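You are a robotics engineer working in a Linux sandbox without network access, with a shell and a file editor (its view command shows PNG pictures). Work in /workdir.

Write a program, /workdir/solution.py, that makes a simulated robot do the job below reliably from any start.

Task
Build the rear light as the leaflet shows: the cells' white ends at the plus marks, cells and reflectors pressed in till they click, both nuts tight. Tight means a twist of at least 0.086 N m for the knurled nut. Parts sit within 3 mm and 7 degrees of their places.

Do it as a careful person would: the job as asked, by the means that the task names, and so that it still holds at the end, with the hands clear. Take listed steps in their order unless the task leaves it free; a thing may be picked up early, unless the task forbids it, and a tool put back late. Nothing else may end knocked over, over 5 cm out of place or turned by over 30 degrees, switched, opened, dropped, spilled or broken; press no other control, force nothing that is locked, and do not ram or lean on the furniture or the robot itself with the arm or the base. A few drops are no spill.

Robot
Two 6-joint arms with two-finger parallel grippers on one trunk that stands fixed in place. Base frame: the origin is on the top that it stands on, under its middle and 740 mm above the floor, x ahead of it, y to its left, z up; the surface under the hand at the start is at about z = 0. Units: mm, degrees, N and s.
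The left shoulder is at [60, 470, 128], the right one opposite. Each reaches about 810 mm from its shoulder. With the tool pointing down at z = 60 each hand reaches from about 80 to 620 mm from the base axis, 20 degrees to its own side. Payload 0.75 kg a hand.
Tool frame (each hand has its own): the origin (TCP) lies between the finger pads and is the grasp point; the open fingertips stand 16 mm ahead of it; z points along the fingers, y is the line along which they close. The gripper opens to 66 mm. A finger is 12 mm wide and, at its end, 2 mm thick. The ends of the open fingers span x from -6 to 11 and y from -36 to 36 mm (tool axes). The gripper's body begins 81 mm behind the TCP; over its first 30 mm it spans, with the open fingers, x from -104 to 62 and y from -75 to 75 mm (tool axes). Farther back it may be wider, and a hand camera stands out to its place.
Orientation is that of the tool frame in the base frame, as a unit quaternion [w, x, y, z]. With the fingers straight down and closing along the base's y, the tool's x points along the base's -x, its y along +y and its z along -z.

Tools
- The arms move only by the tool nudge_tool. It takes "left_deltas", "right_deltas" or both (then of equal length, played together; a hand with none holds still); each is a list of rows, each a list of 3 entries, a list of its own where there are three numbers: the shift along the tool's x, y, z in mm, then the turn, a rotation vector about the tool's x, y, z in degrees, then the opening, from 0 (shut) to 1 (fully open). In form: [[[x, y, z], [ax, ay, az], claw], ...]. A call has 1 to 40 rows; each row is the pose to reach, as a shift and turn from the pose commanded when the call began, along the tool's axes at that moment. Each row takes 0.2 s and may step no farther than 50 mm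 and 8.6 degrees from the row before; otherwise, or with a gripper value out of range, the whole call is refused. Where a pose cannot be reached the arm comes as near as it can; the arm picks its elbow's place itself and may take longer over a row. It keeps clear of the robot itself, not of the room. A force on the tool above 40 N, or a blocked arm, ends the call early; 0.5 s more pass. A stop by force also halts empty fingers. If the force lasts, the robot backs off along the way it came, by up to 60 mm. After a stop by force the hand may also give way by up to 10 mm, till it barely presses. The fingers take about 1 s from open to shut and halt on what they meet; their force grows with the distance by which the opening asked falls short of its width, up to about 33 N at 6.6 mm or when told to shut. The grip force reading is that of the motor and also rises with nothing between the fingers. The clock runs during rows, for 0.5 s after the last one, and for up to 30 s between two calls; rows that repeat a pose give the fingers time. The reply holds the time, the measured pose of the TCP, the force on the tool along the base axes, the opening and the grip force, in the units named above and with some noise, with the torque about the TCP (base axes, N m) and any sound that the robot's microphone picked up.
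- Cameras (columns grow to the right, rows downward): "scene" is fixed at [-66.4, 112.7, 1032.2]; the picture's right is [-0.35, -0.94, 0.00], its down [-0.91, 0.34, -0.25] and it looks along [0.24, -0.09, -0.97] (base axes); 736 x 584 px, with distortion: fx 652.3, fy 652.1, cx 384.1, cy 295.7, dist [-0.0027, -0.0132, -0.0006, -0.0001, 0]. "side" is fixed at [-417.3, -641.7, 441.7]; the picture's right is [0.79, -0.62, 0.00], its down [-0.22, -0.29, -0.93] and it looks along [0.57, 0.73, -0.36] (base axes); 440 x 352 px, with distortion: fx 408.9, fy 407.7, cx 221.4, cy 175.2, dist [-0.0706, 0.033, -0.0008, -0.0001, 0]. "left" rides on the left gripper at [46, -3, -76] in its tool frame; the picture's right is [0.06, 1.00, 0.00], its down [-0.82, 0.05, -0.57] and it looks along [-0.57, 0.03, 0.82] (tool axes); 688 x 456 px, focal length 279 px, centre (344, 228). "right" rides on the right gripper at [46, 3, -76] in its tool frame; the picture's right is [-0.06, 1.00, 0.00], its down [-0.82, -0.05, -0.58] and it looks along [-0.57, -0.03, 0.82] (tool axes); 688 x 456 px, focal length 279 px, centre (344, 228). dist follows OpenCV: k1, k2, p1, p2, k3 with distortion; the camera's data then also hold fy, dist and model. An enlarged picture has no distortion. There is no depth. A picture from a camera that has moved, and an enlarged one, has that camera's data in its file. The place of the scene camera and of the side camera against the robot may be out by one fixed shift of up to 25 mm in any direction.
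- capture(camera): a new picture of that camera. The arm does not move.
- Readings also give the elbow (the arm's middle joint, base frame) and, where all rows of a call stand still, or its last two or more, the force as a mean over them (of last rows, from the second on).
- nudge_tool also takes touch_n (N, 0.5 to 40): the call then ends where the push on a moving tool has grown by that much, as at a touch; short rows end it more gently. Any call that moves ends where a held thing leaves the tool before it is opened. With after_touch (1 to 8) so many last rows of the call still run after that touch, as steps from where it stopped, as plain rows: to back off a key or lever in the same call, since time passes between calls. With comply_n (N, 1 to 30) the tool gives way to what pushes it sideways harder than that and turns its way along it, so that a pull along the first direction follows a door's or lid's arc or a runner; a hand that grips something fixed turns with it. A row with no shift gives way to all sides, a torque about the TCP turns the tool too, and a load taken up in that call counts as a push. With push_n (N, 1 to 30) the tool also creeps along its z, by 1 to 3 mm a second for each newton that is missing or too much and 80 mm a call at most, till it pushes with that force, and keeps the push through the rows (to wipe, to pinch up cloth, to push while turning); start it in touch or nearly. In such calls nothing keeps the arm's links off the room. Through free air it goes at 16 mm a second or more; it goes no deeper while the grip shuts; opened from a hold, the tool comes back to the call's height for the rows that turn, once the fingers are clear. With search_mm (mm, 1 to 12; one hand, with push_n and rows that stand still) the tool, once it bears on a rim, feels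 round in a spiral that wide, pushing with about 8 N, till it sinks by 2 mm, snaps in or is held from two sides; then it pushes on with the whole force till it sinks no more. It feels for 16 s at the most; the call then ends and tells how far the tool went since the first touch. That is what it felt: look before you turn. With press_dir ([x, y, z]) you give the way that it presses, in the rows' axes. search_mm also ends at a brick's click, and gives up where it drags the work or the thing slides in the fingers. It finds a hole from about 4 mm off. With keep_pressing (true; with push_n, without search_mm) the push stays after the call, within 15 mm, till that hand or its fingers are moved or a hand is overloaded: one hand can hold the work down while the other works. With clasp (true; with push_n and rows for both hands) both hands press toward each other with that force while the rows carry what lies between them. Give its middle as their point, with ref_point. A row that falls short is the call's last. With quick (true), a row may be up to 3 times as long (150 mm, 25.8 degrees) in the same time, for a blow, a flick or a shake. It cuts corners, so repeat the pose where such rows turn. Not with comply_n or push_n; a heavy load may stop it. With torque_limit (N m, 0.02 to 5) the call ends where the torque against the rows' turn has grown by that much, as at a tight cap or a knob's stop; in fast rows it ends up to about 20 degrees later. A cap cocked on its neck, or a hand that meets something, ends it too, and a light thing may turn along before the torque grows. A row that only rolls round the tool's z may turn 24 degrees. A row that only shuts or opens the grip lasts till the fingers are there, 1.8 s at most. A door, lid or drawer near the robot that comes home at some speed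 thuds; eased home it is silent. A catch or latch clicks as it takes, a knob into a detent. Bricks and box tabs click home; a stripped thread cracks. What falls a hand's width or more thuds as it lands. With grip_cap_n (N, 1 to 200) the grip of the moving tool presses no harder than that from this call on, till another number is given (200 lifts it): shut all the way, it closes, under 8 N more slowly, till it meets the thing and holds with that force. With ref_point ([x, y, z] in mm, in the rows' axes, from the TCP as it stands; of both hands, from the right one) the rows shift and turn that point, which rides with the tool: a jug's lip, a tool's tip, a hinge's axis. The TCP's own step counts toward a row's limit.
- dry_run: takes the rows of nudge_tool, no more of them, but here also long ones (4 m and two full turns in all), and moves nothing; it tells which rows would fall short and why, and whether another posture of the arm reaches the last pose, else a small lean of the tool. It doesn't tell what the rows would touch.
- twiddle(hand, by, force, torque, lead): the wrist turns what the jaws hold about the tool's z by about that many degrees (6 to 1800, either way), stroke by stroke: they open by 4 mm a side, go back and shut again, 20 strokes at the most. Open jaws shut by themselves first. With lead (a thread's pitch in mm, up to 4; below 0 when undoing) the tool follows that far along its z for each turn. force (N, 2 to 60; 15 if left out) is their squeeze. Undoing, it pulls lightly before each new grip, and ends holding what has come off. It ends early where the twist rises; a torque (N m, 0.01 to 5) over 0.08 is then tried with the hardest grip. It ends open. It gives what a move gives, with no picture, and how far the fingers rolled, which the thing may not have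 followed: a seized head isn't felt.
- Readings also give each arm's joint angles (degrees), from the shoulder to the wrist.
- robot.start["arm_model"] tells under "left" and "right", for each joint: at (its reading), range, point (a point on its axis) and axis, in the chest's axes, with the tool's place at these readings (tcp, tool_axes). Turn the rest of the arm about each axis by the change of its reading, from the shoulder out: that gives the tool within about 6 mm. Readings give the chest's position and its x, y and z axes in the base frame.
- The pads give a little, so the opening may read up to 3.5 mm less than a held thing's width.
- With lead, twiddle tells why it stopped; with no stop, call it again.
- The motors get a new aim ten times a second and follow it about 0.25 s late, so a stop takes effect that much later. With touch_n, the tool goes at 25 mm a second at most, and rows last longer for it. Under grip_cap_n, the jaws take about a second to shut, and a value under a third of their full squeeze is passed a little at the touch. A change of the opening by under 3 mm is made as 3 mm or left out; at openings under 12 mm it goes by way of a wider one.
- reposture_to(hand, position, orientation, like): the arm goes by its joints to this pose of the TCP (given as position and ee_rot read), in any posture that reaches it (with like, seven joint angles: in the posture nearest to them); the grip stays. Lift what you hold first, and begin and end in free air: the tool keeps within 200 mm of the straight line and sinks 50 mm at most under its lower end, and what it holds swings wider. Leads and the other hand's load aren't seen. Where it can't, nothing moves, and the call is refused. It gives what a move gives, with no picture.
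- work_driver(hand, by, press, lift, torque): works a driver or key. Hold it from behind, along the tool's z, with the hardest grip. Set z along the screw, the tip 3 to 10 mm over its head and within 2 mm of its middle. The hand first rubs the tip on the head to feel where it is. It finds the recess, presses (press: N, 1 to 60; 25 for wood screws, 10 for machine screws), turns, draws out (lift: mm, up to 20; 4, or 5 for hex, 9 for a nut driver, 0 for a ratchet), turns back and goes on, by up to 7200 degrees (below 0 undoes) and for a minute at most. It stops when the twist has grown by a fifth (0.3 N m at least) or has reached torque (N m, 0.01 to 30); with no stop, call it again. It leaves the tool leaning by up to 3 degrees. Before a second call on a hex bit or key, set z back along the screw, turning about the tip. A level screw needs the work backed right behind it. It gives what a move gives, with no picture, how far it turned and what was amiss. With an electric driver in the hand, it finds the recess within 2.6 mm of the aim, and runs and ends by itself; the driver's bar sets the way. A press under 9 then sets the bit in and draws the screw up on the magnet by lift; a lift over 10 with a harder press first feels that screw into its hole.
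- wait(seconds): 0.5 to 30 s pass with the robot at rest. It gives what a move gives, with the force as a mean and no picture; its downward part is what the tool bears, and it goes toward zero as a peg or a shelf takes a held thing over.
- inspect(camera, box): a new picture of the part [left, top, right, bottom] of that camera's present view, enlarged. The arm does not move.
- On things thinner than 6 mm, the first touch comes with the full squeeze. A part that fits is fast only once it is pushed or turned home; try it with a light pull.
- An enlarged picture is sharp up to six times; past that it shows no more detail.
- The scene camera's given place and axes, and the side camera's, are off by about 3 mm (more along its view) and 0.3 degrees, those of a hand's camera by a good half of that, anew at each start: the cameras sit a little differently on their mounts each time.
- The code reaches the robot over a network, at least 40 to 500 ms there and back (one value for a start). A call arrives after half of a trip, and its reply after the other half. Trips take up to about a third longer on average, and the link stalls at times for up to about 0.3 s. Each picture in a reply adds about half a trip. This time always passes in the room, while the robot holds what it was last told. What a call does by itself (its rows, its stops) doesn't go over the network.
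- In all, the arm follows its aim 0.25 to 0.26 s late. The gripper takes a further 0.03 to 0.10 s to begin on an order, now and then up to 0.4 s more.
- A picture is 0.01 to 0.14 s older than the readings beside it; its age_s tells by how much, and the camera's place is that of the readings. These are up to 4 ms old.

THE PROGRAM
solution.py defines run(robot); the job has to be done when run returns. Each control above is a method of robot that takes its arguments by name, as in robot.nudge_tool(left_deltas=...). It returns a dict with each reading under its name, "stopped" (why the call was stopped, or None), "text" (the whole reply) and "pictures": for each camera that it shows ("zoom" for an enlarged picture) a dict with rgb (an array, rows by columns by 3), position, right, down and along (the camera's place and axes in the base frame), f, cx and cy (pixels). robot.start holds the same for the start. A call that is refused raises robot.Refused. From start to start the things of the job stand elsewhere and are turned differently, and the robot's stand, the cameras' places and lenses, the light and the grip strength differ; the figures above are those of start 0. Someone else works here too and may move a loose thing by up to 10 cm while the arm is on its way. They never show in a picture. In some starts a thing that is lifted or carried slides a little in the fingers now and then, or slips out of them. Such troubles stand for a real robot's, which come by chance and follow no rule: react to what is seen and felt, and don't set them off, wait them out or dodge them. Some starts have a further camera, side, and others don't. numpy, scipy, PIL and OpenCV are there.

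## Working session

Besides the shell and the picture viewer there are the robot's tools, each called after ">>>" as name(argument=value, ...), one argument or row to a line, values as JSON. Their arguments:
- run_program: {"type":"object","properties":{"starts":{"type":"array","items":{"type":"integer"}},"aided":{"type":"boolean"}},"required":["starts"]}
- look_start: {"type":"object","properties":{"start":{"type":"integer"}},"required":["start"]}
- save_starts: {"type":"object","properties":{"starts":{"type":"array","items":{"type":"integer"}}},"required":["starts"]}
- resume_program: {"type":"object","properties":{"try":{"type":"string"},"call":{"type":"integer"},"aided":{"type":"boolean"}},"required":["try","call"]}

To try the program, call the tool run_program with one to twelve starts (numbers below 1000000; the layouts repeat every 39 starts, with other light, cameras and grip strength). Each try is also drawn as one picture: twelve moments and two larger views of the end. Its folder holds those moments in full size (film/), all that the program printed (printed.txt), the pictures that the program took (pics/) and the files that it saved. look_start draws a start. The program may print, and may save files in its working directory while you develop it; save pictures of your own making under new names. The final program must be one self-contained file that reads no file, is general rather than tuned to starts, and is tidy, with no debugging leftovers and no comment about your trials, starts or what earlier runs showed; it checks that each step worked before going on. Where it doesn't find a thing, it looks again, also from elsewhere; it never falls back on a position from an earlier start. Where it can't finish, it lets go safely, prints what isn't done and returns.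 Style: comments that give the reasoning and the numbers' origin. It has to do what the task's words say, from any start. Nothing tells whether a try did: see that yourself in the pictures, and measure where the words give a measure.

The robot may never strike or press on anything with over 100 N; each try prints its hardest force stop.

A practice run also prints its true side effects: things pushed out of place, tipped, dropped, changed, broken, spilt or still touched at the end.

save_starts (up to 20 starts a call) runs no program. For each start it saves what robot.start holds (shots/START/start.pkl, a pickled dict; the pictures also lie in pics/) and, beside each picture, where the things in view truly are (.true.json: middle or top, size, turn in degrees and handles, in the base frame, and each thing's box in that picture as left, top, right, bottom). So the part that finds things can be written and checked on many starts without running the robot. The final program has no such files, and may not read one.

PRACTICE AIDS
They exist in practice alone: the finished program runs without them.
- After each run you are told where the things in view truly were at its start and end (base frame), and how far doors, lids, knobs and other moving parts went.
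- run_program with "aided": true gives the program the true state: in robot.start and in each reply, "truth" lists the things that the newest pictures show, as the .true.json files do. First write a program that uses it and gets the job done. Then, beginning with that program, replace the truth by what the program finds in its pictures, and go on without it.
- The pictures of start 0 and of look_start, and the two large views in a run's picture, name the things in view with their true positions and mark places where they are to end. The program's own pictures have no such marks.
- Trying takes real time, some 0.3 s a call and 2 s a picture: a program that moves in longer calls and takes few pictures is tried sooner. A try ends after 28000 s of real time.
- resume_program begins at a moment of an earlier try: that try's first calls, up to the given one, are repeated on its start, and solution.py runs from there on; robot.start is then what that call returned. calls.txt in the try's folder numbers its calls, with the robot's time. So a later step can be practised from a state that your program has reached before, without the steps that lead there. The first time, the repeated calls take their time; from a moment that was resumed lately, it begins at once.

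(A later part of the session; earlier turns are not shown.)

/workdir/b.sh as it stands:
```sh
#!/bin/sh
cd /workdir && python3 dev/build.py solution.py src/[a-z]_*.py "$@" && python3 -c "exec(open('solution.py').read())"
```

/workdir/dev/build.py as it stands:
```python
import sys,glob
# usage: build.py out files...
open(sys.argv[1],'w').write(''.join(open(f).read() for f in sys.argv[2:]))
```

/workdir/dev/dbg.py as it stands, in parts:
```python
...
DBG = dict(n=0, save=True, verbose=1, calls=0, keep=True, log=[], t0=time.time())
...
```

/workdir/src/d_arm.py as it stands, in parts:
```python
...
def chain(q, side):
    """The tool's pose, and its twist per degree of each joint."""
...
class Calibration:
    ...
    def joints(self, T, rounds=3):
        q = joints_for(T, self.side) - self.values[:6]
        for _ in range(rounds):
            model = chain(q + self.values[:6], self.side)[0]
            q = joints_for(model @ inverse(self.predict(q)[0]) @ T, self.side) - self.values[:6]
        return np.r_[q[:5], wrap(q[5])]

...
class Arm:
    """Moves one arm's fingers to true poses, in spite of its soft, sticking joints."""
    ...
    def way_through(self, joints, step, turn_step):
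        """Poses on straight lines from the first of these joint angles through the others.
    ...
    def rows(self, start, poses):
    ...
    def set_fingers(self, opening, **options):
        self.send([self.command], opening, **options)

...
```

```bash
cd /workdir; cat runs/041_start64/printed.txt | cut -c1-420; cat src/c_shapes.py | sed -n 120,210p
```

```text
== step  | call 924 t 1448.0 real 984
DRY 5 cmd [62.95 17.19 86.19  2.08 72.87 -0.7 ] goal [ 53.49 -21.66 156.11   2.27  44.32  71.71] [ 162.72 -336.47   20.4 ]
      every row is in reach
== take reflector[ 163. -341.] | call 925 t 1448.0 real 984
DRY 5 cmd [62.95 17.19 86.19  2.08 72.87 -0.7 ] goal [ 53.49 -21.66 156.11   2.27  44.32  71.71] [ 162.72 -336.47   20.4 ]
      every row is in reach
   [95] measure reflector share 0.78 n 78 strain 1.2 moved [-0.09  1.14 -0.68  0.02  0.04 -0.13]
   [96] measure reflector share 1.00 n 88 strain 0.4 moved [ 0.24  0.48 -0.08  0.06 -0.01 -0.1 ]
DRY 3 cmd [ 51.41 -33.1  149.21   2.2   62.    69.46] goal [ 53.21 -21.64 156.01   2.26  44.41  71.22] [ 163.61 -336.68   20.4 ]
      right hand would fall short: row 3 (row 3: the arm would meet the robot's body; short by 57.0 mm and 0.0 degrees; no clear posture reaches the last pose from here; it does with the tool turned by [-14.0, 5.0, 0.0] degrees about the base axes)
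DRY 9 cmd [ 51.41 -33.1  149.21   2.2   62.    69.46] goal [  54.8   -21.82  156.14    1.93   44.56 -106.95] [ 159.86 -335.37   20.4 ]
      right hand would fall short: row 9 (row 9: the arm would meet the robot's body; short by 55.0 mm and 0.0 degrees; no clear posture reaches the last pose from here; it does with the tool turned by [-14.0, 5.0, 0.0] degrees about the base axes)
DRY 3 cmd [ 51.41 -33.1  149.21   2.2   62.    69.46] goal [ 53.21 -21.98 155.86   2.26  44.9   71.22] [ 163.61 -336.68   21.9 ]
      right hand would fall short: row 3 (row 3: the arm would meet the robot's body; short by 56.0 mm and 0.0 degrees; no clear posture reaches the last pose from here; it does with the tool turned by [-14.0, 5.0, 0.0] degrees about the base axes)
DRY 9 cmd [ 51.41 -33.1  149.21   2.2   62.    69.46] goal [  54.8   -22.15  155.99    1.93   45.05 -106.95] [ 159.86 -335.37   21.9 ]
      right hand would fall short: row 9 (row 9: the arm would meet the robot's body; short by 54.0 mm and 0.0 degrees; no clear posture reaches the last pose from here; it does with the tool turned by [-14.0, 5.0, 0.0] degrees about the base axes)
DRY 3 cmd [ 51.41 -33.1  149.21   2.2   62.    69.46] goal [ 51.86 -21.37 155.81   2.27  44.35  69.87] [ 167.35 -337.99   20.4 ]
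      right hand would fall short: row 3 (row 3: the arm would meet the robot's body; short by 56.0 mm and 0.0 degrees; no clear posture reaches the last pose from here; it does with the tool turned by [-14.0, 5.0, 0.0] degrees about the base axes)
DRY 3 cmd [ 51.41 -33.1  149.21   2.2   62.    69.46] goal [ 54.57 -21.9  156.2    2.26  44.47  72.59] [ 159.86 -335.37   20.4 ]
      right hand would fall short: row 3 (row 3: the arm would meet the robot's body; short by 59.0 mm and 0.0 degrees; no clear posture reaches the last pose from here; it does with the tool turned by [-14.0, 5.0, 0.0] degrees about the base axes)
DRY 9 cmd [ 51.41 -33.1  149.21   2.2   62.    69.46] goal [  56.18  -22.04  156.32    1.93   44.62 -105.57] [ 156.12 -334.07   20.4 ]
      right hand would fall short: row 9 (row 9: the arm would meet the robot's body; short by 55.0 mm and 0.0 degrees; no clear posture reaches the last pose from here; it does with the tool turned by [-14.0, 5.0, 0.0] degrees about the base axes)
END calls 937 real 994

def cell_shape():
    """The white end lies toward x; its nub stands out to x = 25."""
    shape = Shape()
    shape.flanks(-23.5 * EX, 11 * EX, 7.13, TEAL, 24)
    shape.flanks(12.5 * EX, 22.5 * EX, 7.16, PALE, 8)
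    shape.ring(-25.15 * EX, 7.13, -EX, OUTLINE, TEAL, 0.8, 30)
    shape.ring(23.9 * EX, 7.16, EX, OUTLINE, PALE, 0.85, 30)
    t = (np.arange(30)[:, None] + 0.5) * 12 * DEG
    out = np.cos(t) * EY + np.sin(t) * EZ
    shape.add(11.9 * EX + 7.16 * out, np.cross(EX, out), out, EX, 0, MARK, TEAL)
    for a in (20, 45, 70):
        shape.solid((-0.9, 0), 23.7, 6.6 * math.cos(a * DEG), -6.6 * math.sin(a * DEG), 6.6 * math.sin(a * DEG))
    return shape


def cover_shape():
    shape = Shape()
    outline = rectangle(0, 0, 29.05, 72)
    shape.border(outline, 19.3, OUTLINE, RUBY, 0.4, count=30)
    shape.border(outline, 0, OUTLINE, RED, 0.3, -EZ, count=30)
    shape.uprights(29.05, 72, 1, 19, RED, 0.4, 8)
    shape.ring((0, 0, 19.3), 12.5, EZ, MARK, ANY, count=24)
    for s in (1, -1):
        shape.ring((0, STUD_Y * s, 19.3), 3.1, EZ, OUTLINE, ANY, count=20, hole=True)
        shape.border(rectangle(0, FRAME_Y * s, 24.4, 17.2), FRAME_TOP, OUTLINE, ANY, count=8)
        shape.border(rectangle(0, FRAME_Y * s, 22.8, 15.3)[::-1], FRAME_TOP, OUTLINE, ANY, count=8)
    shape.solid((0, 0), 29, 72, 0, COVER_TOP)
    return shape


def nut_shape(near=False):
    """On the table it is yellow with a dark hole; on the cover it mirrors the red, and the stud shines."""
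    shape, tone = Shape(rough=0.45), ANY if near else YELLOW      # rough with its knurling
    shape.ring((0, 0, 11), 8.8, EZ, OUTLINE, tone, count=48)
    shape.ring((0, 0, 0), 8.8, -EZ, OUTLINE, tone, count=40)
    shape.flanks(0.5 * EZ, 10.5 * EZ, 9.0, tone, 10)
    shape.ring((0, 0, 11), 2.85, EZ, MARK, ANY if near else LIGHT, count=30, hole=True)
    shape.round_solid((0, 0), 8.5, 0, 10.7)
    return shape


def reflector_shape(near=False):
    """Over the red cover its outline has no colour of its own, and the frame hides its foot."""
    shape, tone = Shape(), ANY if near else RUBY
    outline = rectangle(0, 0, 21.66, 14.17)
    shape.border(outline, 10, OUTLINE, tone, 0.8, count=20)
    shape.band(outline, 4, RED, 20)
    shape.uprights(21.66, 14.17, 4.5, 9.3, tone, 0.6, 4)
    if not near:
        shape.border(rectangle(0, 0, 22, 14.5), 0, OUTLINE, DARK, 0.5, -EZ, count=12)
    shape.solid((0, 0), 21.6, 14.1, 0, 10)
    return shape


def fingers_shape(opening):
    """The edges of both fingers that face the hand camera, in the tool's frame."""
    shape = Shape()
    for s in (1, -1):
        def at(x, y, z):
            return x, s * (opening / 2 + y), z
        shape.line(at(8.5, 0.05, TIP_Z), at(-1.2, 0.05, TIP_Z), -EZ, -s * EY, MARK, DARK, count=10)
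        shape.line(at(-1.2, 0.05, TIP_Z), at(-15.7, 3.9, -25), -EZ, -EX, MARK, DARK, count=24)
        shape.line(at(8.5, 1.65, TIP_Z), at(15.3, 18.4, -20), -EZ, EZ, MARK, DARK, count=24)
    return shape


def finger_outlines(opening):
    """What the fingers hide from the hand camera, with a margin of about 1 mm."""
    outline = np.array([(10, -0.8, 17.5), (10, 2.8, 17.5), (17, 19.5, -20), (24, 30, -42), (24, 90, -42),
                        (-60, 90, -42), (-75, 4, -45), (-17, 2.6, -25), (-2.2, -0.8, TIP_Z)])
    return [(outline + [0, opening / 2, 0]) * [1, s, 1] for s in (1, -1)]


@functools.cache
def finger_points(opening):
    """Points all over the outside of both fingers, up to 60 mm behind their tips."""
    points = []
    for up in (0, 3, 6, 10, 14, 19, 24, 30, 36, 44, 52, 60):
        thick = 1.8 + 0.463 * min(up, 45)
        for x in np.linspace(-1.2 - 0.35 * up, 8.5 + 0.19 * up, 4 + up // 8):
            points += [(x, s * (opening / 2 + y), TIP_Z - up) for s in (1, -1) for y in (0.3, thick)]
    return np.array(points)


def body_points():
    """The gripper's body and its camera, by the figures in the robot's description."""
    x, y = np.meshgrid(np.linspace(-104, 62, 8), np.linspace(-75, 75, 7))
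    box = [np.c_[x.ravel(), y.ravel(), np.full(x.size, z)] for z in (-81, -115)]
    camera = [(x, y, z) for x, z in ((30, -78), (66, -58), (82, -80)) for y in (-22, 0, 22)]
    return np.vstack(box + [camera])
```

```bash
cd /workdir; cat > dev/res.py <<'EOF'
DBG["resume"] = "/workdir/runs/040_start64/state0922.pkl"
DBG["verbose"] = 1
def allows(self, *poses):
    way = self.way_through([self.command, *map(self.calibration.joints, poses)], 150, 30)[-40:]
    keep = self.claw
    print("DRY", len(way), "claw", keep, "in_step", self.in_step, "cmd", self.command, "goal", self.calibration.joints(poses[-1]), poses[-1][:3, 3])
    for self.claw in (0, .5, .75, 1, keep):
        reply = self.robot.dry_run(**self.rows(chain(self.command, self.side)[0], way))
        print("     ", self.claw, reply["text"][:900].replace("\n", " / "))
    for step in (20, 5):
        way2 = self.way_through([self.calibration.joints(poses[-2]), self.calibration.joints(poses[-1])], step, 30)
        r = self.robot.dry_run(**self.rows(chain(self.command, self.side)[0], way[:-1] + way2))
        print("     fine", step, len(way) - 1, len(way2), r["text"][:400].replace("\n", " / "))
    short = reply.get(self.name + " hand would fall short", "").split("(")[0]
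    DBG["nd"] = DBG.get("nd", 0) + 1
    if DBG["nd"] > 3: raise SystemExit
    return str(len(way)) not in re.findall(r"\d+", short)
Arm.allows = allows
EOF
./b.sh dev/dbg.py dev/res.py
```

```text
(no output)
```

>>> resume_program(
  try="040_start64",
  call=922,
  aided=true,
)

```text
start 64: the program ran to its end; ended at 1471 s after 34 calls; force stops 0; side effects: none; picture: runs/042_start64/film.png
truly, at the start (base frame, mm): diode board middle [327.0, 299.0, 7.0], turned 78.0 degrees; mirror cup middle [96.0, 195.0, 5.0], turned 136.0 degrees; light cover middle [351.0, -148.0, 11.0], turned 53.0 degrees; battery cell middle [432.0, 236.0, 7.0], turned -174.0 degrees; prism reflector middle [115.0, -223.0, 5.0], turned -119.0 degrees; knurled nut middle [170.0, -67.0, 6.0], turned -75.0 degrees; battery cell middle [244.0, 162.0, 7.0], turned -53.0 degrees; prism reflector middle [158.0, -342.0, 5.0], turned -19.0 degrees; knurled nut middle [275.0, -309.0, 6.0], turned 8.0 degrees; rear light leaflet middle [572.0, -95.0, 133.0], turned -80.0 degrees
truly, at the end (base frame, mm): light cover middle [260.0, -41.0, 49.0], turned 90.0 degrees; prism reflector middle [260.0, -73.0, 62.0], turned -90.0 degrees; knurled nut middle [260.0, -101.0, 63.0], turned -75.0 degrees; prism reflector middle [158.0, -342.0, 5.0], turned -19.0 degrees; knurled nut middle [260.0, 21.0, 63.0], turned 13.0 degrees; scrap tray middle [215.0, 850.0, 15.0], turned -90.0 degrees; rusty sprocket middle [350.0, 870.0, 6.0], turned -80.0 degrees; new sprocket middle [240.0, 1010.0, 6.0], turned -65.0 degrees; carrier clip box middle [660.0, 450.0, 55.0], turned -88.0 degrees
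eet the robot's body; short by 12.0 mm and 0.0 degrees; no clear posture reaches the last pose from here; it does with the tool turned by [-14.0, 5.0, 0.0] degrees about the base axes)
     fine 5 2 13 right hand would fall short: row 4, 5, 6, 7, 8, 9, 10, 11, 12, 13, 14, 15 (row 4: the arm would meet the robot's body; short by 6.0 mm and 0.0 degrees; no clear posture reaches the last pose from here; it does with the tool turned by [-14.0, 5.0, 0.0] degrees about the base axes)
DRY 9 claw 1.0 in_step True cmd [ 51.41 -33.1  149.45   2.2   62.    69.46] goal [  54.77  -21.75  156.11    1.93   44.53 -107.01] [ 160.05 -335.22   20.4 ]
      0 right hand would fall short: row 9 (row 9: the arm would meet the robot's body; short by 55.0 mm and 0.0 degrees; no clear posture reaches the last pose from here; it does with the tool turned by [-14.0, 5.0, 0.0] degrees about the base axes)
      0.5 right hand would fall short: row 9 (row 9: the arm would meet the robot's body; short by 55.0 mm and 0.0 degrees; no clear posture reaches the last pose from here; it does with the tool turned by [-14.0, 5.0, 0.0] degrees about the base axes)
      0.75 right hand would fall short: row 9 (row 9: the arm would meet the robot's body; short by 55.0 mm and 0.0 degrees; no clear posture reaches the last pose from here; it does with the tool turned by [-14.0, 5.0, 0.0] degrees about the base axes)
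      1 right hand would fall short: row 9 (row 9: the arm would meet the robot's body; short by 55.0 mm and 0.0 degrees; no clear posture reaches the last pose from here; it does with the tool turned by [-14.0, 5.0, 0.0] degrees about the base axes)
      1.0 right hand would fall short: row 9 (row 9: the arm would meet the robot's body; short by 55.0 mm and 0.0 degrees; no clear posture reaches the last pose from here; it does with the tool turned by [-14.0, 5.0, 0.0] degrees about the base axes)
     fine 20 8 4 right hand would fall short: row 9, 10, 11, 12 (row 9: the arm would meet the robot's body; short by 9.0 mm and 0.0 degrees; no clear posture reaches the last pose from here; it does with the tool turned by [-14.0, 5.0, 0.0] degrees about the base axes)
     fine 5 8 13 right hand would fall short: row 10, 11, 12, 13, 14, 15, 16, 17, 18, 19, 20, 21 (row 10: the arm would meet the robot's body; short by 4.0 mm and 0.0 degrees; no clear posture reaches the last pose from here; it does with the tool turned by [-14.0, 5.0, 0.0] degrees about the base axes)
END calls 956 real 20
```

```bash
cd /workdir; cat runs/042_start64/printed.txt | cut -c1-330
```

```text
== step  | call 924 t 1448.0 real 3
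DRY 5 claw 0.0 in_step True cmd [62.95 17.19 86.19  2.08 72.87 -0.7 ] goal [ 53.49 -21.66 156.11   2.27  44.32  71.71] [ 162.72 -336.47   20.4 ]
      0 every row is in reach
      0.5 every row is in reach
      0.75 every row is in reach
      1 every row is in reach
      0.0 every row is in reach
     fine 20 4 3 every row is in reach
     fine 5 4 12 every row is in reach
== take reflector[ 163. -341.] | call 931 t 1448.0 real 6
DRY 5 claw 0.0 in_step True cmd [62.95 17.19 86.19  2.08 72.87 -0.7 ] goal [ 53.49 -21.66 156.11   2.27  44.32  71.71] [ 162.72 -336.47   20.4 ]
      0 every row is in reach
      0.5 every row is in reach
      0.75 every row is in reach
      1 every row is in reach
      0.0 every row is in reach
     fine 20 4 3 every row is in reach
     fine 5 4 12 every row is in reach
   [95] measure reflector share 0.79 n 79 strain 1.0 moved [ 0.1   1.16 -0.44  0.04 -0.07 -0.  ]
   [96] measure reflector share 1.00 n 88 strain 0.3 moved [ 0.26  0.41 -0.02  0.07  0.13 -0.25]
DRY 3 claw 1.0 in_step True cmd [ 51.41 -33.1  149.45   2.2   62.    69.46] goal [ 53.18 -21.58 155.98   2.27  44.38  71.16] [ 163.8  -336.53   20.4 ]
      0 right hand would fall short: row 3 (row 3: the arm would meet the robot's body; short by 57.0 mm and 0.0 degrees; no clear posture reaches the last pose from here; it does with the tool turned by [-14.0, 5.0, 0.0] degrees about the base axes)
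      0.5 right hand would fall short: row 3 (row 3: the arm would meet the robot's body; short by 57.0 mm and 0.0 degrees; no clear posture reaches the last pose from here; it does with the tool turned by [-14.0, 5.0, 0.0] degrees about the base axes)
      0.75 right hand would fall short: row 3 (row 3: the arm would meet the robot's body; short by 57.0 mm and 0.0 degrees; no clear posture reaches the last pose from here; it does with the tool turned by [-14.0, 5.0, 0.0] degrees about the base axes)
      1 right hand would fall short: row 3 (row 3: the arm would meet the robot's body; short by 57.0 mm and 0.0 degrees; no clear posture reaches the last pose from here; it does with the tool turned by [-14.0, 5.0, 0.0] degrees about the base axes)
      1.0 right hand would fall short: row 3 (row 3: the arm would meet the robot's body; short by 57.0 mm and 0.0 degrees; no clear posture reaches the last pose from here; it does with the tool turned by [-14.0, 5.0, 0.0] degrees about the base axes)
     fine 20 2 4 right hand would fall short: row 3, 4, 5, 6 (row 3: the arm would meet the robot's body; short by 12.0 mm and 0.0 degrees; no clear posture reaches the last pose from here; it does with the tool turned by [-14.0, 5.0, 0.0] degrees about the base axes)
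     fine 5 2 13 right hand would fall short: row 4, 5, 6, 7, 8, 9, 10, 11, 12, 13, 14, 15 (row 4: the arm would meet the robot's body; short by 6.0 mm and 0.0 degrees; no clear posture reaches the last pose from here; it does with the tool turned by [-14.0, 5.0, 0.0] degrees about the base axes)
DRY 9 claw 1.0 in_step True cmd [ 51.41 -33.1  149.45   2.2   62.    69.46] goal [  54.77  -21.75  156.11    1.93   44.53 -107.01] [ 160.05 -335.22   20.4 ]
      0 right hand would fall short: row 9 (row 9: the arm would meet the robot's body; short by 55.0 mm and 0.0 degrees; no clear posture reaches the last pose from here; it does with the tool turned by [-14.0, 5.0, 0.0] degrees about the base axes)
      0.5 right hand would fall short: row 9 (row 9: the arm would meet the robot's body; short by 55.0 mm and 0.0 degrees; no clear posture reaches the last pose from here; it does with the tool turned by [-14.0, 5.0, 0.0] degrees about the base axes)
      0.75 right hand would fall short: row 9 (row 9: the arm would meet the robot's body; short by 55.0 mm and 0.0 degrees; no clear posture reaches the last pose from here; it does with the tool turned by [-14.0, 5.0, 0.0] degrees about the base axes)
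      1 right hand would fall short: row 9 (row 9: the arm would meet the robot's body; short by 55.0 mm and 0.0 degrees; no clear posture reaches the last pose from here; it does with the tool turned by [-14.0, 5.0, 0.0] degrees about the base axes)
      1.0 right hand would fall short: row 9 (row 9: the arm would meet the robot's body; short by 55.0 mm and 0.0 degrees; no clear posture reaches the last pose from here; it does with the tool turned by [-14.0, 5.0, 0.0] degrees about the base axes)
     fine 20 8 4 right hand would fall short: row 9, 10, 11, 12 (row 9: the arm would meet the robot's body; short by 9.0 mm and 0.0 degrees; no clear posture reaches the last pose from here; it does with the tool turned by [-14.0, 5.0, 0.0] degrees about the base axes)
     fine 5 8 13 right hand would fall short: row 10, 11, 12, 13, 14, 15, 16, 17, 18, 19, 20, 21 (row 10: the arm would meet the robot's body; short by 4.0 mm and 0.0 degrees; no clear posture reaches the last pose from here; it does with the tool turned by [-14.0, 5.0, 0.0] degrees about the base axes)
END calls 956 real 20
```

```bash
cd /workdir; cat src/e_scene.py; grep -n "robot_shape" -A16 src/c_shapes.py | head -40; ls runs/040_start64/pics | head -5; ls runs/042_start64/ runs/042_start64/film
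```

```text
# ----------------------------------------------------------------------------------------
# Finding the things on the table.
# ----------------------------------------------------------------------------------------
class Kind:
    """A sort of thing. It looks the same after a turn by period (0: after any turn)."""

    def __init__(self, name, shape, period, count=1, rest=0.0, near=None):
        self.name, self.shape, self.period, self.count, self.rest = name, shape, period, count, rest
        self.near = near or shape                                # its shape in enlarged pictures from a hand
        self.size = np.linalg.norm(shape.points[:, :2], axis=1).max()
        self.top = max(centre[2] + half[2] for centre, half in shape.boxes)
        self.pitch = float(np.clip(self.size / 16, 1, 4))        # mm a pixel, for sliding it over the table
        steps = max(1, round(period * DEG * self.size / (2.5 * self.pitch)))
        self.yaws = np.arange(steps) * period / steps


HOLDER = Kind("holder", holder_shape(), 360)
TRAY = Kind("tray", tray_shape(), 180)
LEAFLET = Kind("leaflet", leaflet_shape(), 360)
BOARD = Kind("diode board", board_shape(), 360)
CUP = Kind("mirror cup", cup_shape(), 0, near=cup_shape(True))
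CELL = Kind("cell", cell_shape(), 360, 2, rest=7.0)
COVER = Kind("cover", cover_shape(), 180)
NUT = Kind("knurled nut", nut_shape(), 0, 2, near=nut_shape(True))
REFLECTOR = Kind("reflector", reflector_shape(), 180, 2, near=reflector_shape(True))
ROBOT = Kind("robot", robot_shape(), 0)
LEAFLET.yaws = np.arange(-40, 41, 2)                             # it faces the robot
TABLE = np.array([[-70, -550], [630, 490]])                      # what the hands reach of the top


def stitched(whole, tiles):
    """One sharp view out of enlarged parts of a picture, each brought to the whole's brightness."""
    f = float(np.median([tile.f for tile in tiles]))
    corners = np.array([(np.array([[0, 0], tile.size]) - tile.centre) * f / tile.f for tile in tiles])
    centre = -corners[:, 0].min(0)
    size = tuple(np.ceil(corners[:, 1].max(0) + centre).astype(int))
    rgb, clear = np.zeros((*size[::-1], 3), np.uint8), np.zeros(size[::-1], np.uint8)
    for tile in tiles:
        grid = np.stack(np.meshgrid(*(np.arange(4, n, 8.0) for n in tile.size)), -1)
        rays = np.dstack([(grid - tile.centre) / tile.f, np.ones(grid.shape[:2])]) * 100
        gain = whole.colours(whole.project(rays)).mean((0, 1)) / tile.colours(grid).mean((0, 1))
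        warp = np.c_[np.eye(2) * f / tile.f, centre - tile.centre * f / tile.f]
        inside = cv2.warpAffine(np.pad(tile.clear[2:-2, 2:-2], 2), warp, size) > 0
        rgb[inside] = np.clip(cv2.warpAffine(tile.rgb, warp, size, flags=cv2.INTER_CUBIC)[inside] * gain, 0, 255)
        clear[inside] = 1
    right, down, along, position = whole.pose[:3].T
    view = View(dict(rgb=rgb, f=f, cx=centre[0], cy=centre[1], right=right, down=down, along=along, position=position))
    view.clear = clear
    return view


def scene_view(robot):
    """The table in the scene camera, enlarged piece by piece to about 0.6 mm a pixel."""
    whole = View(robot.capture(camera="scene")["pictures"]["scene"])
    x, y = np.meshgrid(*(np.arange(low, high + 1, 20) for low, high in TABLE.T))
    points = carry(inverse(whole.pose), np.c_[x.ravel(), y.ravel(), np.zeros(x.size)])
    pixels = whole.project(points)
    pixels = pixels[whole.shows(pixels, 0)]
    size = np.round(whole.size / np.clip(np.median(points[:, 2]) / whole.f / 0.6, 2, 5))
    low, high = pixels.min(0), pixels.max(0)
    count = np.ceil((high - low - 8) / (size - 8)).astype(int)
    tiles = []
    for left in np.linspace(low[0], high[0] - size[0], count[0]):
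        for top in np.linspace(low[1], high[1] - size[1], count[1]):
            corner = np.floor([left, top])
            if ((pixels > corner + 4) & (pixels < corner + size - 4)).all(1).sum() > 8:
                box = [int(v) for v in (*corner, *(corner + size))]
                tiles.append(View(robot.inspect(camera="scene", box=box)["pictures"]["zoom"]))
    return stitched(whole, tiles)


def resting_freedom(kind, T, shift, yaw, height, tilt):
    """The twists of a thing that lies at T (camera's frame). A cell may lean on the tray."""
    if kind is CELL:
        return freedom(T, (shift, shift, height + 2), (0, tilt + 6, yaw), T[:3, 3])
    return freedom(T, (shift, shift, height), (tilt, tilt, yaw if kind.period else 0), T[:3, 3])


class Thing:
    def __init__(self, kind, T, quality=1.0):
        self.kind, self.pose, self.quality = kind, T, quality

    def distance(self, points):
        return self.kind.shape.distance(carry(inverse(self.pose), points))

    def covers(self, point, eye):
        """Whether the point lies in this thing, or behind it as seen from eye."""
        point, eye = carry(inverse(self.pose), [point, eye])
        shape = self.kind.shape
        return shape.distance(point[None])[0] < 1 or shape.hides(point[None], eye, 0)[0]


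def occluders(things, camera):
    return [(thing.kind.shape, inverse(camera) @ thing.pose) for thing in things]


def find(kind, view, camera, known=(), area=TABLE, level=0.0, height=1.0, tries=5):
    """Things of this kind that lie in an area, at a level give or take height, and apart from the known
    ones. The best come first."""
    half = max(0.09 * camera[2, 3], 40)      # the slant of the view changes little over such a square
    counts = np.ceil((area[1] - area[0]) / (2 * half)).astype(int)
    likely, tilt = [], 5 if level else 0.4   # off the table a thing may lie askew
    shape = kind.near if kind is REFLECTOR and level > WALL_Z else kind.shape        # there it is red on red
    for cell in np.ndindex(*counts):
        middle = area[0] + (np.array(cell) + 0.5) * (area[1] - area[0]) / counts
        likely += likely_poses(shape, level + kind.rest, kind.yaws, kind.pitch, view, camera, middle, half)
    found = []
    for score, T in sorted(likely, key=lambda pair: -pair[0]):
        middle = np.r_[T[:2, 3], level + 10]
        if any(norm(T[:2, 3] - other.pose[:2, 3]) < 0.5 * kind.size for other in found) or any(
                thing.covers(middle, camera[:3, 3]) for thing in known if thing.kind is not TRAY):
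            continue
        fits = []
        for yaw in (0, 180) if kind in (HOLDER, BOARD) else (0,):        # these two look much alike both ways
            seen = inverse(camera) @ T @ pose(yaw=yaw)
            fits.append(search(shape, seen, [view], resting_freedom(kind, seen, 1.5 * kind.pitch, 4, height, tilt)))
        fit = max(fits, key=lambda fit: fit.count)
        shown = shape.seen_from(inverse(fit.pose)[:3, 3])[4]
        share = min(fit.share, 1.3 * fit.count / max(shown.sum(), len(shown) / 3))
        found.append(Thing(kind, camera @ fit.pose, (share + score) / 2 * (fit.strain < 7)))
        if len(found) == tries:
            break
    apart = []
    for thing in sorted(found, key=lambda thing: -thing.quality):
        if all(other.distance(thing.pose[None, :3, 3])[0] > 4 for other in apart):
            apart.append(thing)
    return apart
78:def robot_shape():
79-    """The mast, which leans backward, and the arms' feet, about the base frame's origin."""
80-    shape = Shape()
81-    for size, top in ((52, 42), (44, 62), (34, 95)):
82-        shape.round_solid((0, 0), size, 0, top)
83-    for z in range(95, 400, 30):
84-        shape.solid((-0.35 * (z - 80), 0), 25, 20, z, z + 30)
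85-    for s in (1, -1):
86-        shape.round_solid((60, 470 * s), 108, 0, 22)
87-        shape.round_solid((60, 470 * s), 66, 0, 160)
88-    shape.points = np.zeros((1, 15))
89-    return shape
90-
91-
92-def board_shape():
93-    shape = Shape()
94-    outline = rectangle(0, 0, 23, 17)
000_left.json
000_left.png
000_right.json
000_right.png
000_scene.json
runs/042_start64/:
calls.txt
film
film.png
fit095.jpg
fit095.pkl
fit096.jpg
fit096.pkl
log.pkl
pics
printed.txt
solution.py
state0924.pkl

runs/042_start64/film:
00_1446s.png
01_1446s.png
02_1446s.png
03_1446s.png
04_1446s.png
05_1446s.png
06_1471s.png
07_1471s.png
08_1471s.png
09_1471s.png
10_1471s.png
11_1471s.png
```

View /workdir/runs/042_start64/film.png

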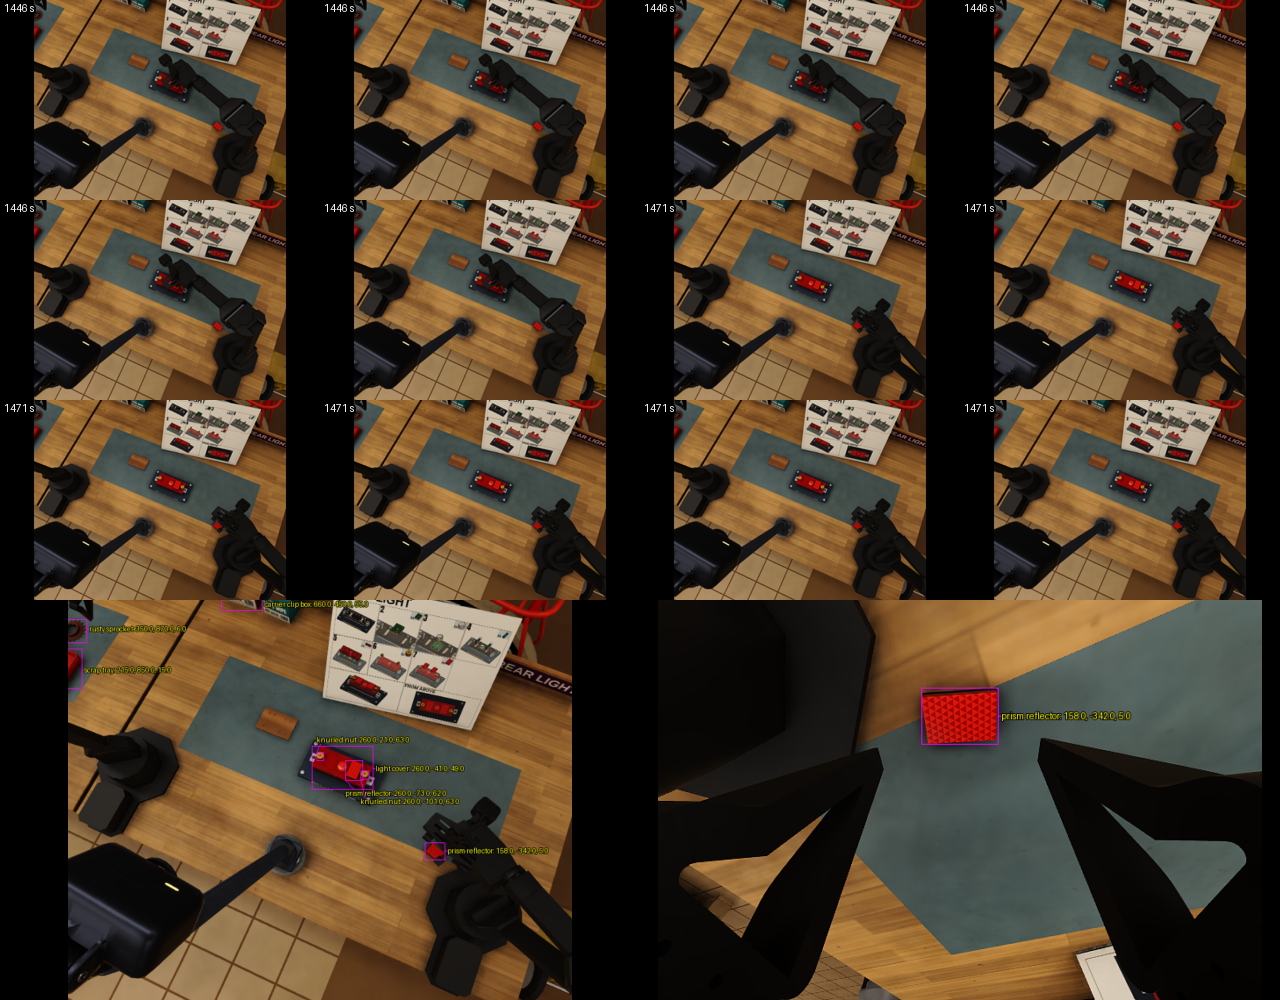

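```bash
cd /workdir; cat > dev/res.py <<'EOF'
DBG["resume"] = "/workdir/runs/040_start64/state0922.pkl"
DBG["verbose"] = 1
def allows(self, *poses):
    DBG["nd"] = DBG.get("nd", 0) + 1
    if DBG["nd"] < 3: return True
    way = self.way_through([self.command, *map(self.calibration.joints, poses[:-1])], 150, 30)
    way += self.way_through([self.calibration.joints(poses[-2]), self.calibration.joints(poses[-1])], 5, 30)
    for o in (66, 60, 54, 49, 43, 35, 20):
        self.set_fingers(o)
        reply = self.robot.dry_run(**self.rows(chain(self.command, self.side)[0], way))
        print("     ", o, self.opening, len(way), reply["text"][:900].replace("\n", " / "))
    raise SystemExit
Arm.allows = allows
EOF
./b.sh dev/dbg.py dev/res.py
```

```text
(no output)
```

>>> resume_program(
  try="040_start64",
  call=922,
  aided=true,
)

```text
start 64: the program ran to its end; ended at 1471 s after 20 calls; force stops 0; side effects: none; picture: runs/043_start64/film.png
truly, at the start (base frame, mm): diode board middle [327.0, 299.0, 7.0], turned 78.0 degrees; mirror cup middle [96.0, 195.0, 5.0], turned 136.0 degrees; light cover middle [351.0, -148.0, 11.0], turned 53.0 degrees; battery cell middle [432.0, 236.0, 7.0], turned -174.0 degrees; prism reflector middle [115.0, -223.0, 5.0], turned -119.0 degrees; knurled nut middle [170.0, -67.0, 6.0], turned -75.0 degrees; battery cell middle [244.0, 162.0, 7.0], turned -53.0 degrees; prism reflector middle [158.0, -342.0, 5.0], turned -19.0 degrees; knurled nut middle [275.0, -309.0, 6.0], turned 8.0 degrees; rear light leaflet middle [572.0, -95.0, 133.0], turned -80.0 degrees
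truly, at the end (base frame, mm): light cover middle [260.0, -41.0, 49.0], turned 90.0 degrees; prism reflector middle [260.0, -73.0, 62.0], turned -90.0 degrees; knurled nut middle [260.0, -101.0, 63.0], turned -75.0 degrees; prism reflector middle [158.0, -342.0, 5.0], turned -19.0 degrees; knurled nut middle [260.0, 21.0, 63.0], turned 13.0 degrees; scrap tray middle [215.0, 850.0, 15.0], turned -90.0 degrees; rusty sprocket middle [350.0, 870.0, 6.0], turned -80.0 degrees; new sprocket middle [240.0, 1010.0, 6.0], turned -65.0 degrees; carrier clip box middle [660.0, 450.0, 55.0], turned -88.0 degrees
== step  | call 924 t 1448.0 real 3
== take reflector[ 163. -341.] | call 924 t 1448.0 real 3
   [95] measure reflector share 0.81 n 81 strain 1.0 moved [ 0.17  1.2  -0.41  0.05 -0.06  0.02]
   [96] measure reflector share 1.00 n 88 strain 0.4 moved [ 0.28  0.42 -0.13  0.06  0.11 -0.25]
      66 66.0 15 right hand would fall short: row 4, 5, 6, 7, 8, 9, 10, 11, 12, 13, 14, 15 (row 4: the arm would meet the robot's body; short by 6.0 mm and 0.0 degrees; no clear posture reaches the last pose from here; it does with the tool turned by [-14.0, 5.0, 0.0] degrees about the base axes)
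      60 60.0 15 right hand would fall short: row 6, 7, 8, 9, 10, 11, 12, 13, 14, 15 (row 6: the arm would meet the robot's body; short by 7.0 mm and 0.0 degrees; no clear posture reaches the last pose from here; it does with the tool turned by [-14.0, 5.0, 0.0] degrees about the base axes)
      54 54.0 15 right hand would fall short: row 7, 8, 9, 10, 11, 12, 13, 14, 15 (row 7: the arm would meet the robot's body; short by 5.0 mm and 0.0 degrees; no clear posture reaches the last pose from here; it does with the tool turned by [-14.0, 5.0, 0.0] degrees about the base axes)
      49 48.8 15 right hand would fall short: row 8, 9, 10, 11, 12, 13, 14, 15 (row 8: the arm would meet the robot's body; short by 3.0 mm and 0.0 degrees; no clear posture reaches the last pose from here; it does with the tool turned by [-14.0, 5.0, 0.0] degrees about the base axes)
      43 43.2 15 right hand would fall short: row 12, 13, 14, 15 (row 12: the arm would meet the robot's body; short by 7.0 mm and 0.0 degrees; no clear posture reaches the last pose from here; it does with the tool turned by [-14.0, 5.0, 0.0] degrees about the base axes)
      35 35.2 15 every row is in reach
      20 20.0 15 every row is in reach
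END calls 942 real 19
```

```bash
cd /workdir; cat runs/043_start64/printed.txt | cut -c1-330
```

```text
== step  | call 924 t 1448.0 real 3
== take reflector[ 163. -341.] | call 924 t 1448.0 real 3
   [95] measure reflector share 0.81 n 81 strain 1.0 moved [ 0.17  1.2  -0.41  0.05 -0.06  0.02]
   [96] measure reflector share 1.00 n 88 strain 0.4 moved [ 0.28  0.42 -0.13  0.06  0.11 -0.25]
      66 66.0 15 right hand would fall short: row 4, 5, 6, 7, 8, 9, 10, 11, 12, 13, 14, 15 (row 4: the arm would meet the robot's body; short by 6.0 mm and 0.0 degrees; no clear posture reaches the last pose from here; it does with the tool turned by [-14.0, 5.0, 0.0] degrees about the base axes)
      60 60.0 15 right hand would fall short: row 6, 7, 8, 9, 10, 11, 12, 13, 14, 15 (row 6: the arm would meet the robot's body; short by 7.0 mm and 0.0 degrees; no clear posture reaches the last pose from here; it does with the tool turned by [-14.0, 5.0, 0.0] degrees about the base axes)
      54 54.0 15 right hand would fall short: row 7, 8, 9, 10, 11, 12, 13, 14, 15 (row 7: the arm would meet the robot's body; short by 5.0 mm and 0.0 degrees; no clear posture reaches the last pose from here; it does with the tool turned by [-14.0, 5.0, 0.0] degrees about the base axes)
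      49 48.8 15 right hand would fall short: row 8, 9, 10, 11, 12, 13, 14, 15 (row 8: the arm would meet the robot's body; short by 3.0 mm and 0.0 degrees; no clear posture reaches the last pose from here; it does with the tool turned by [-14.0, 5.0, 0.0] degrees about the base axes)
      43 43.2 15 right hand would fall short: row 12, 13, 14, 15 (row 12: the arm would meet the robot's body; short by 7.0 mm and 0.0 degrees; no clear posture reaches the last pose from here; it does with the tool turned by [-14.0, 5.0, 0.0] degrees about the base axes)
      35 35.2 15 every row is in reach
      20 20.0 15 every row is in reach
END calls 942 real 19
```

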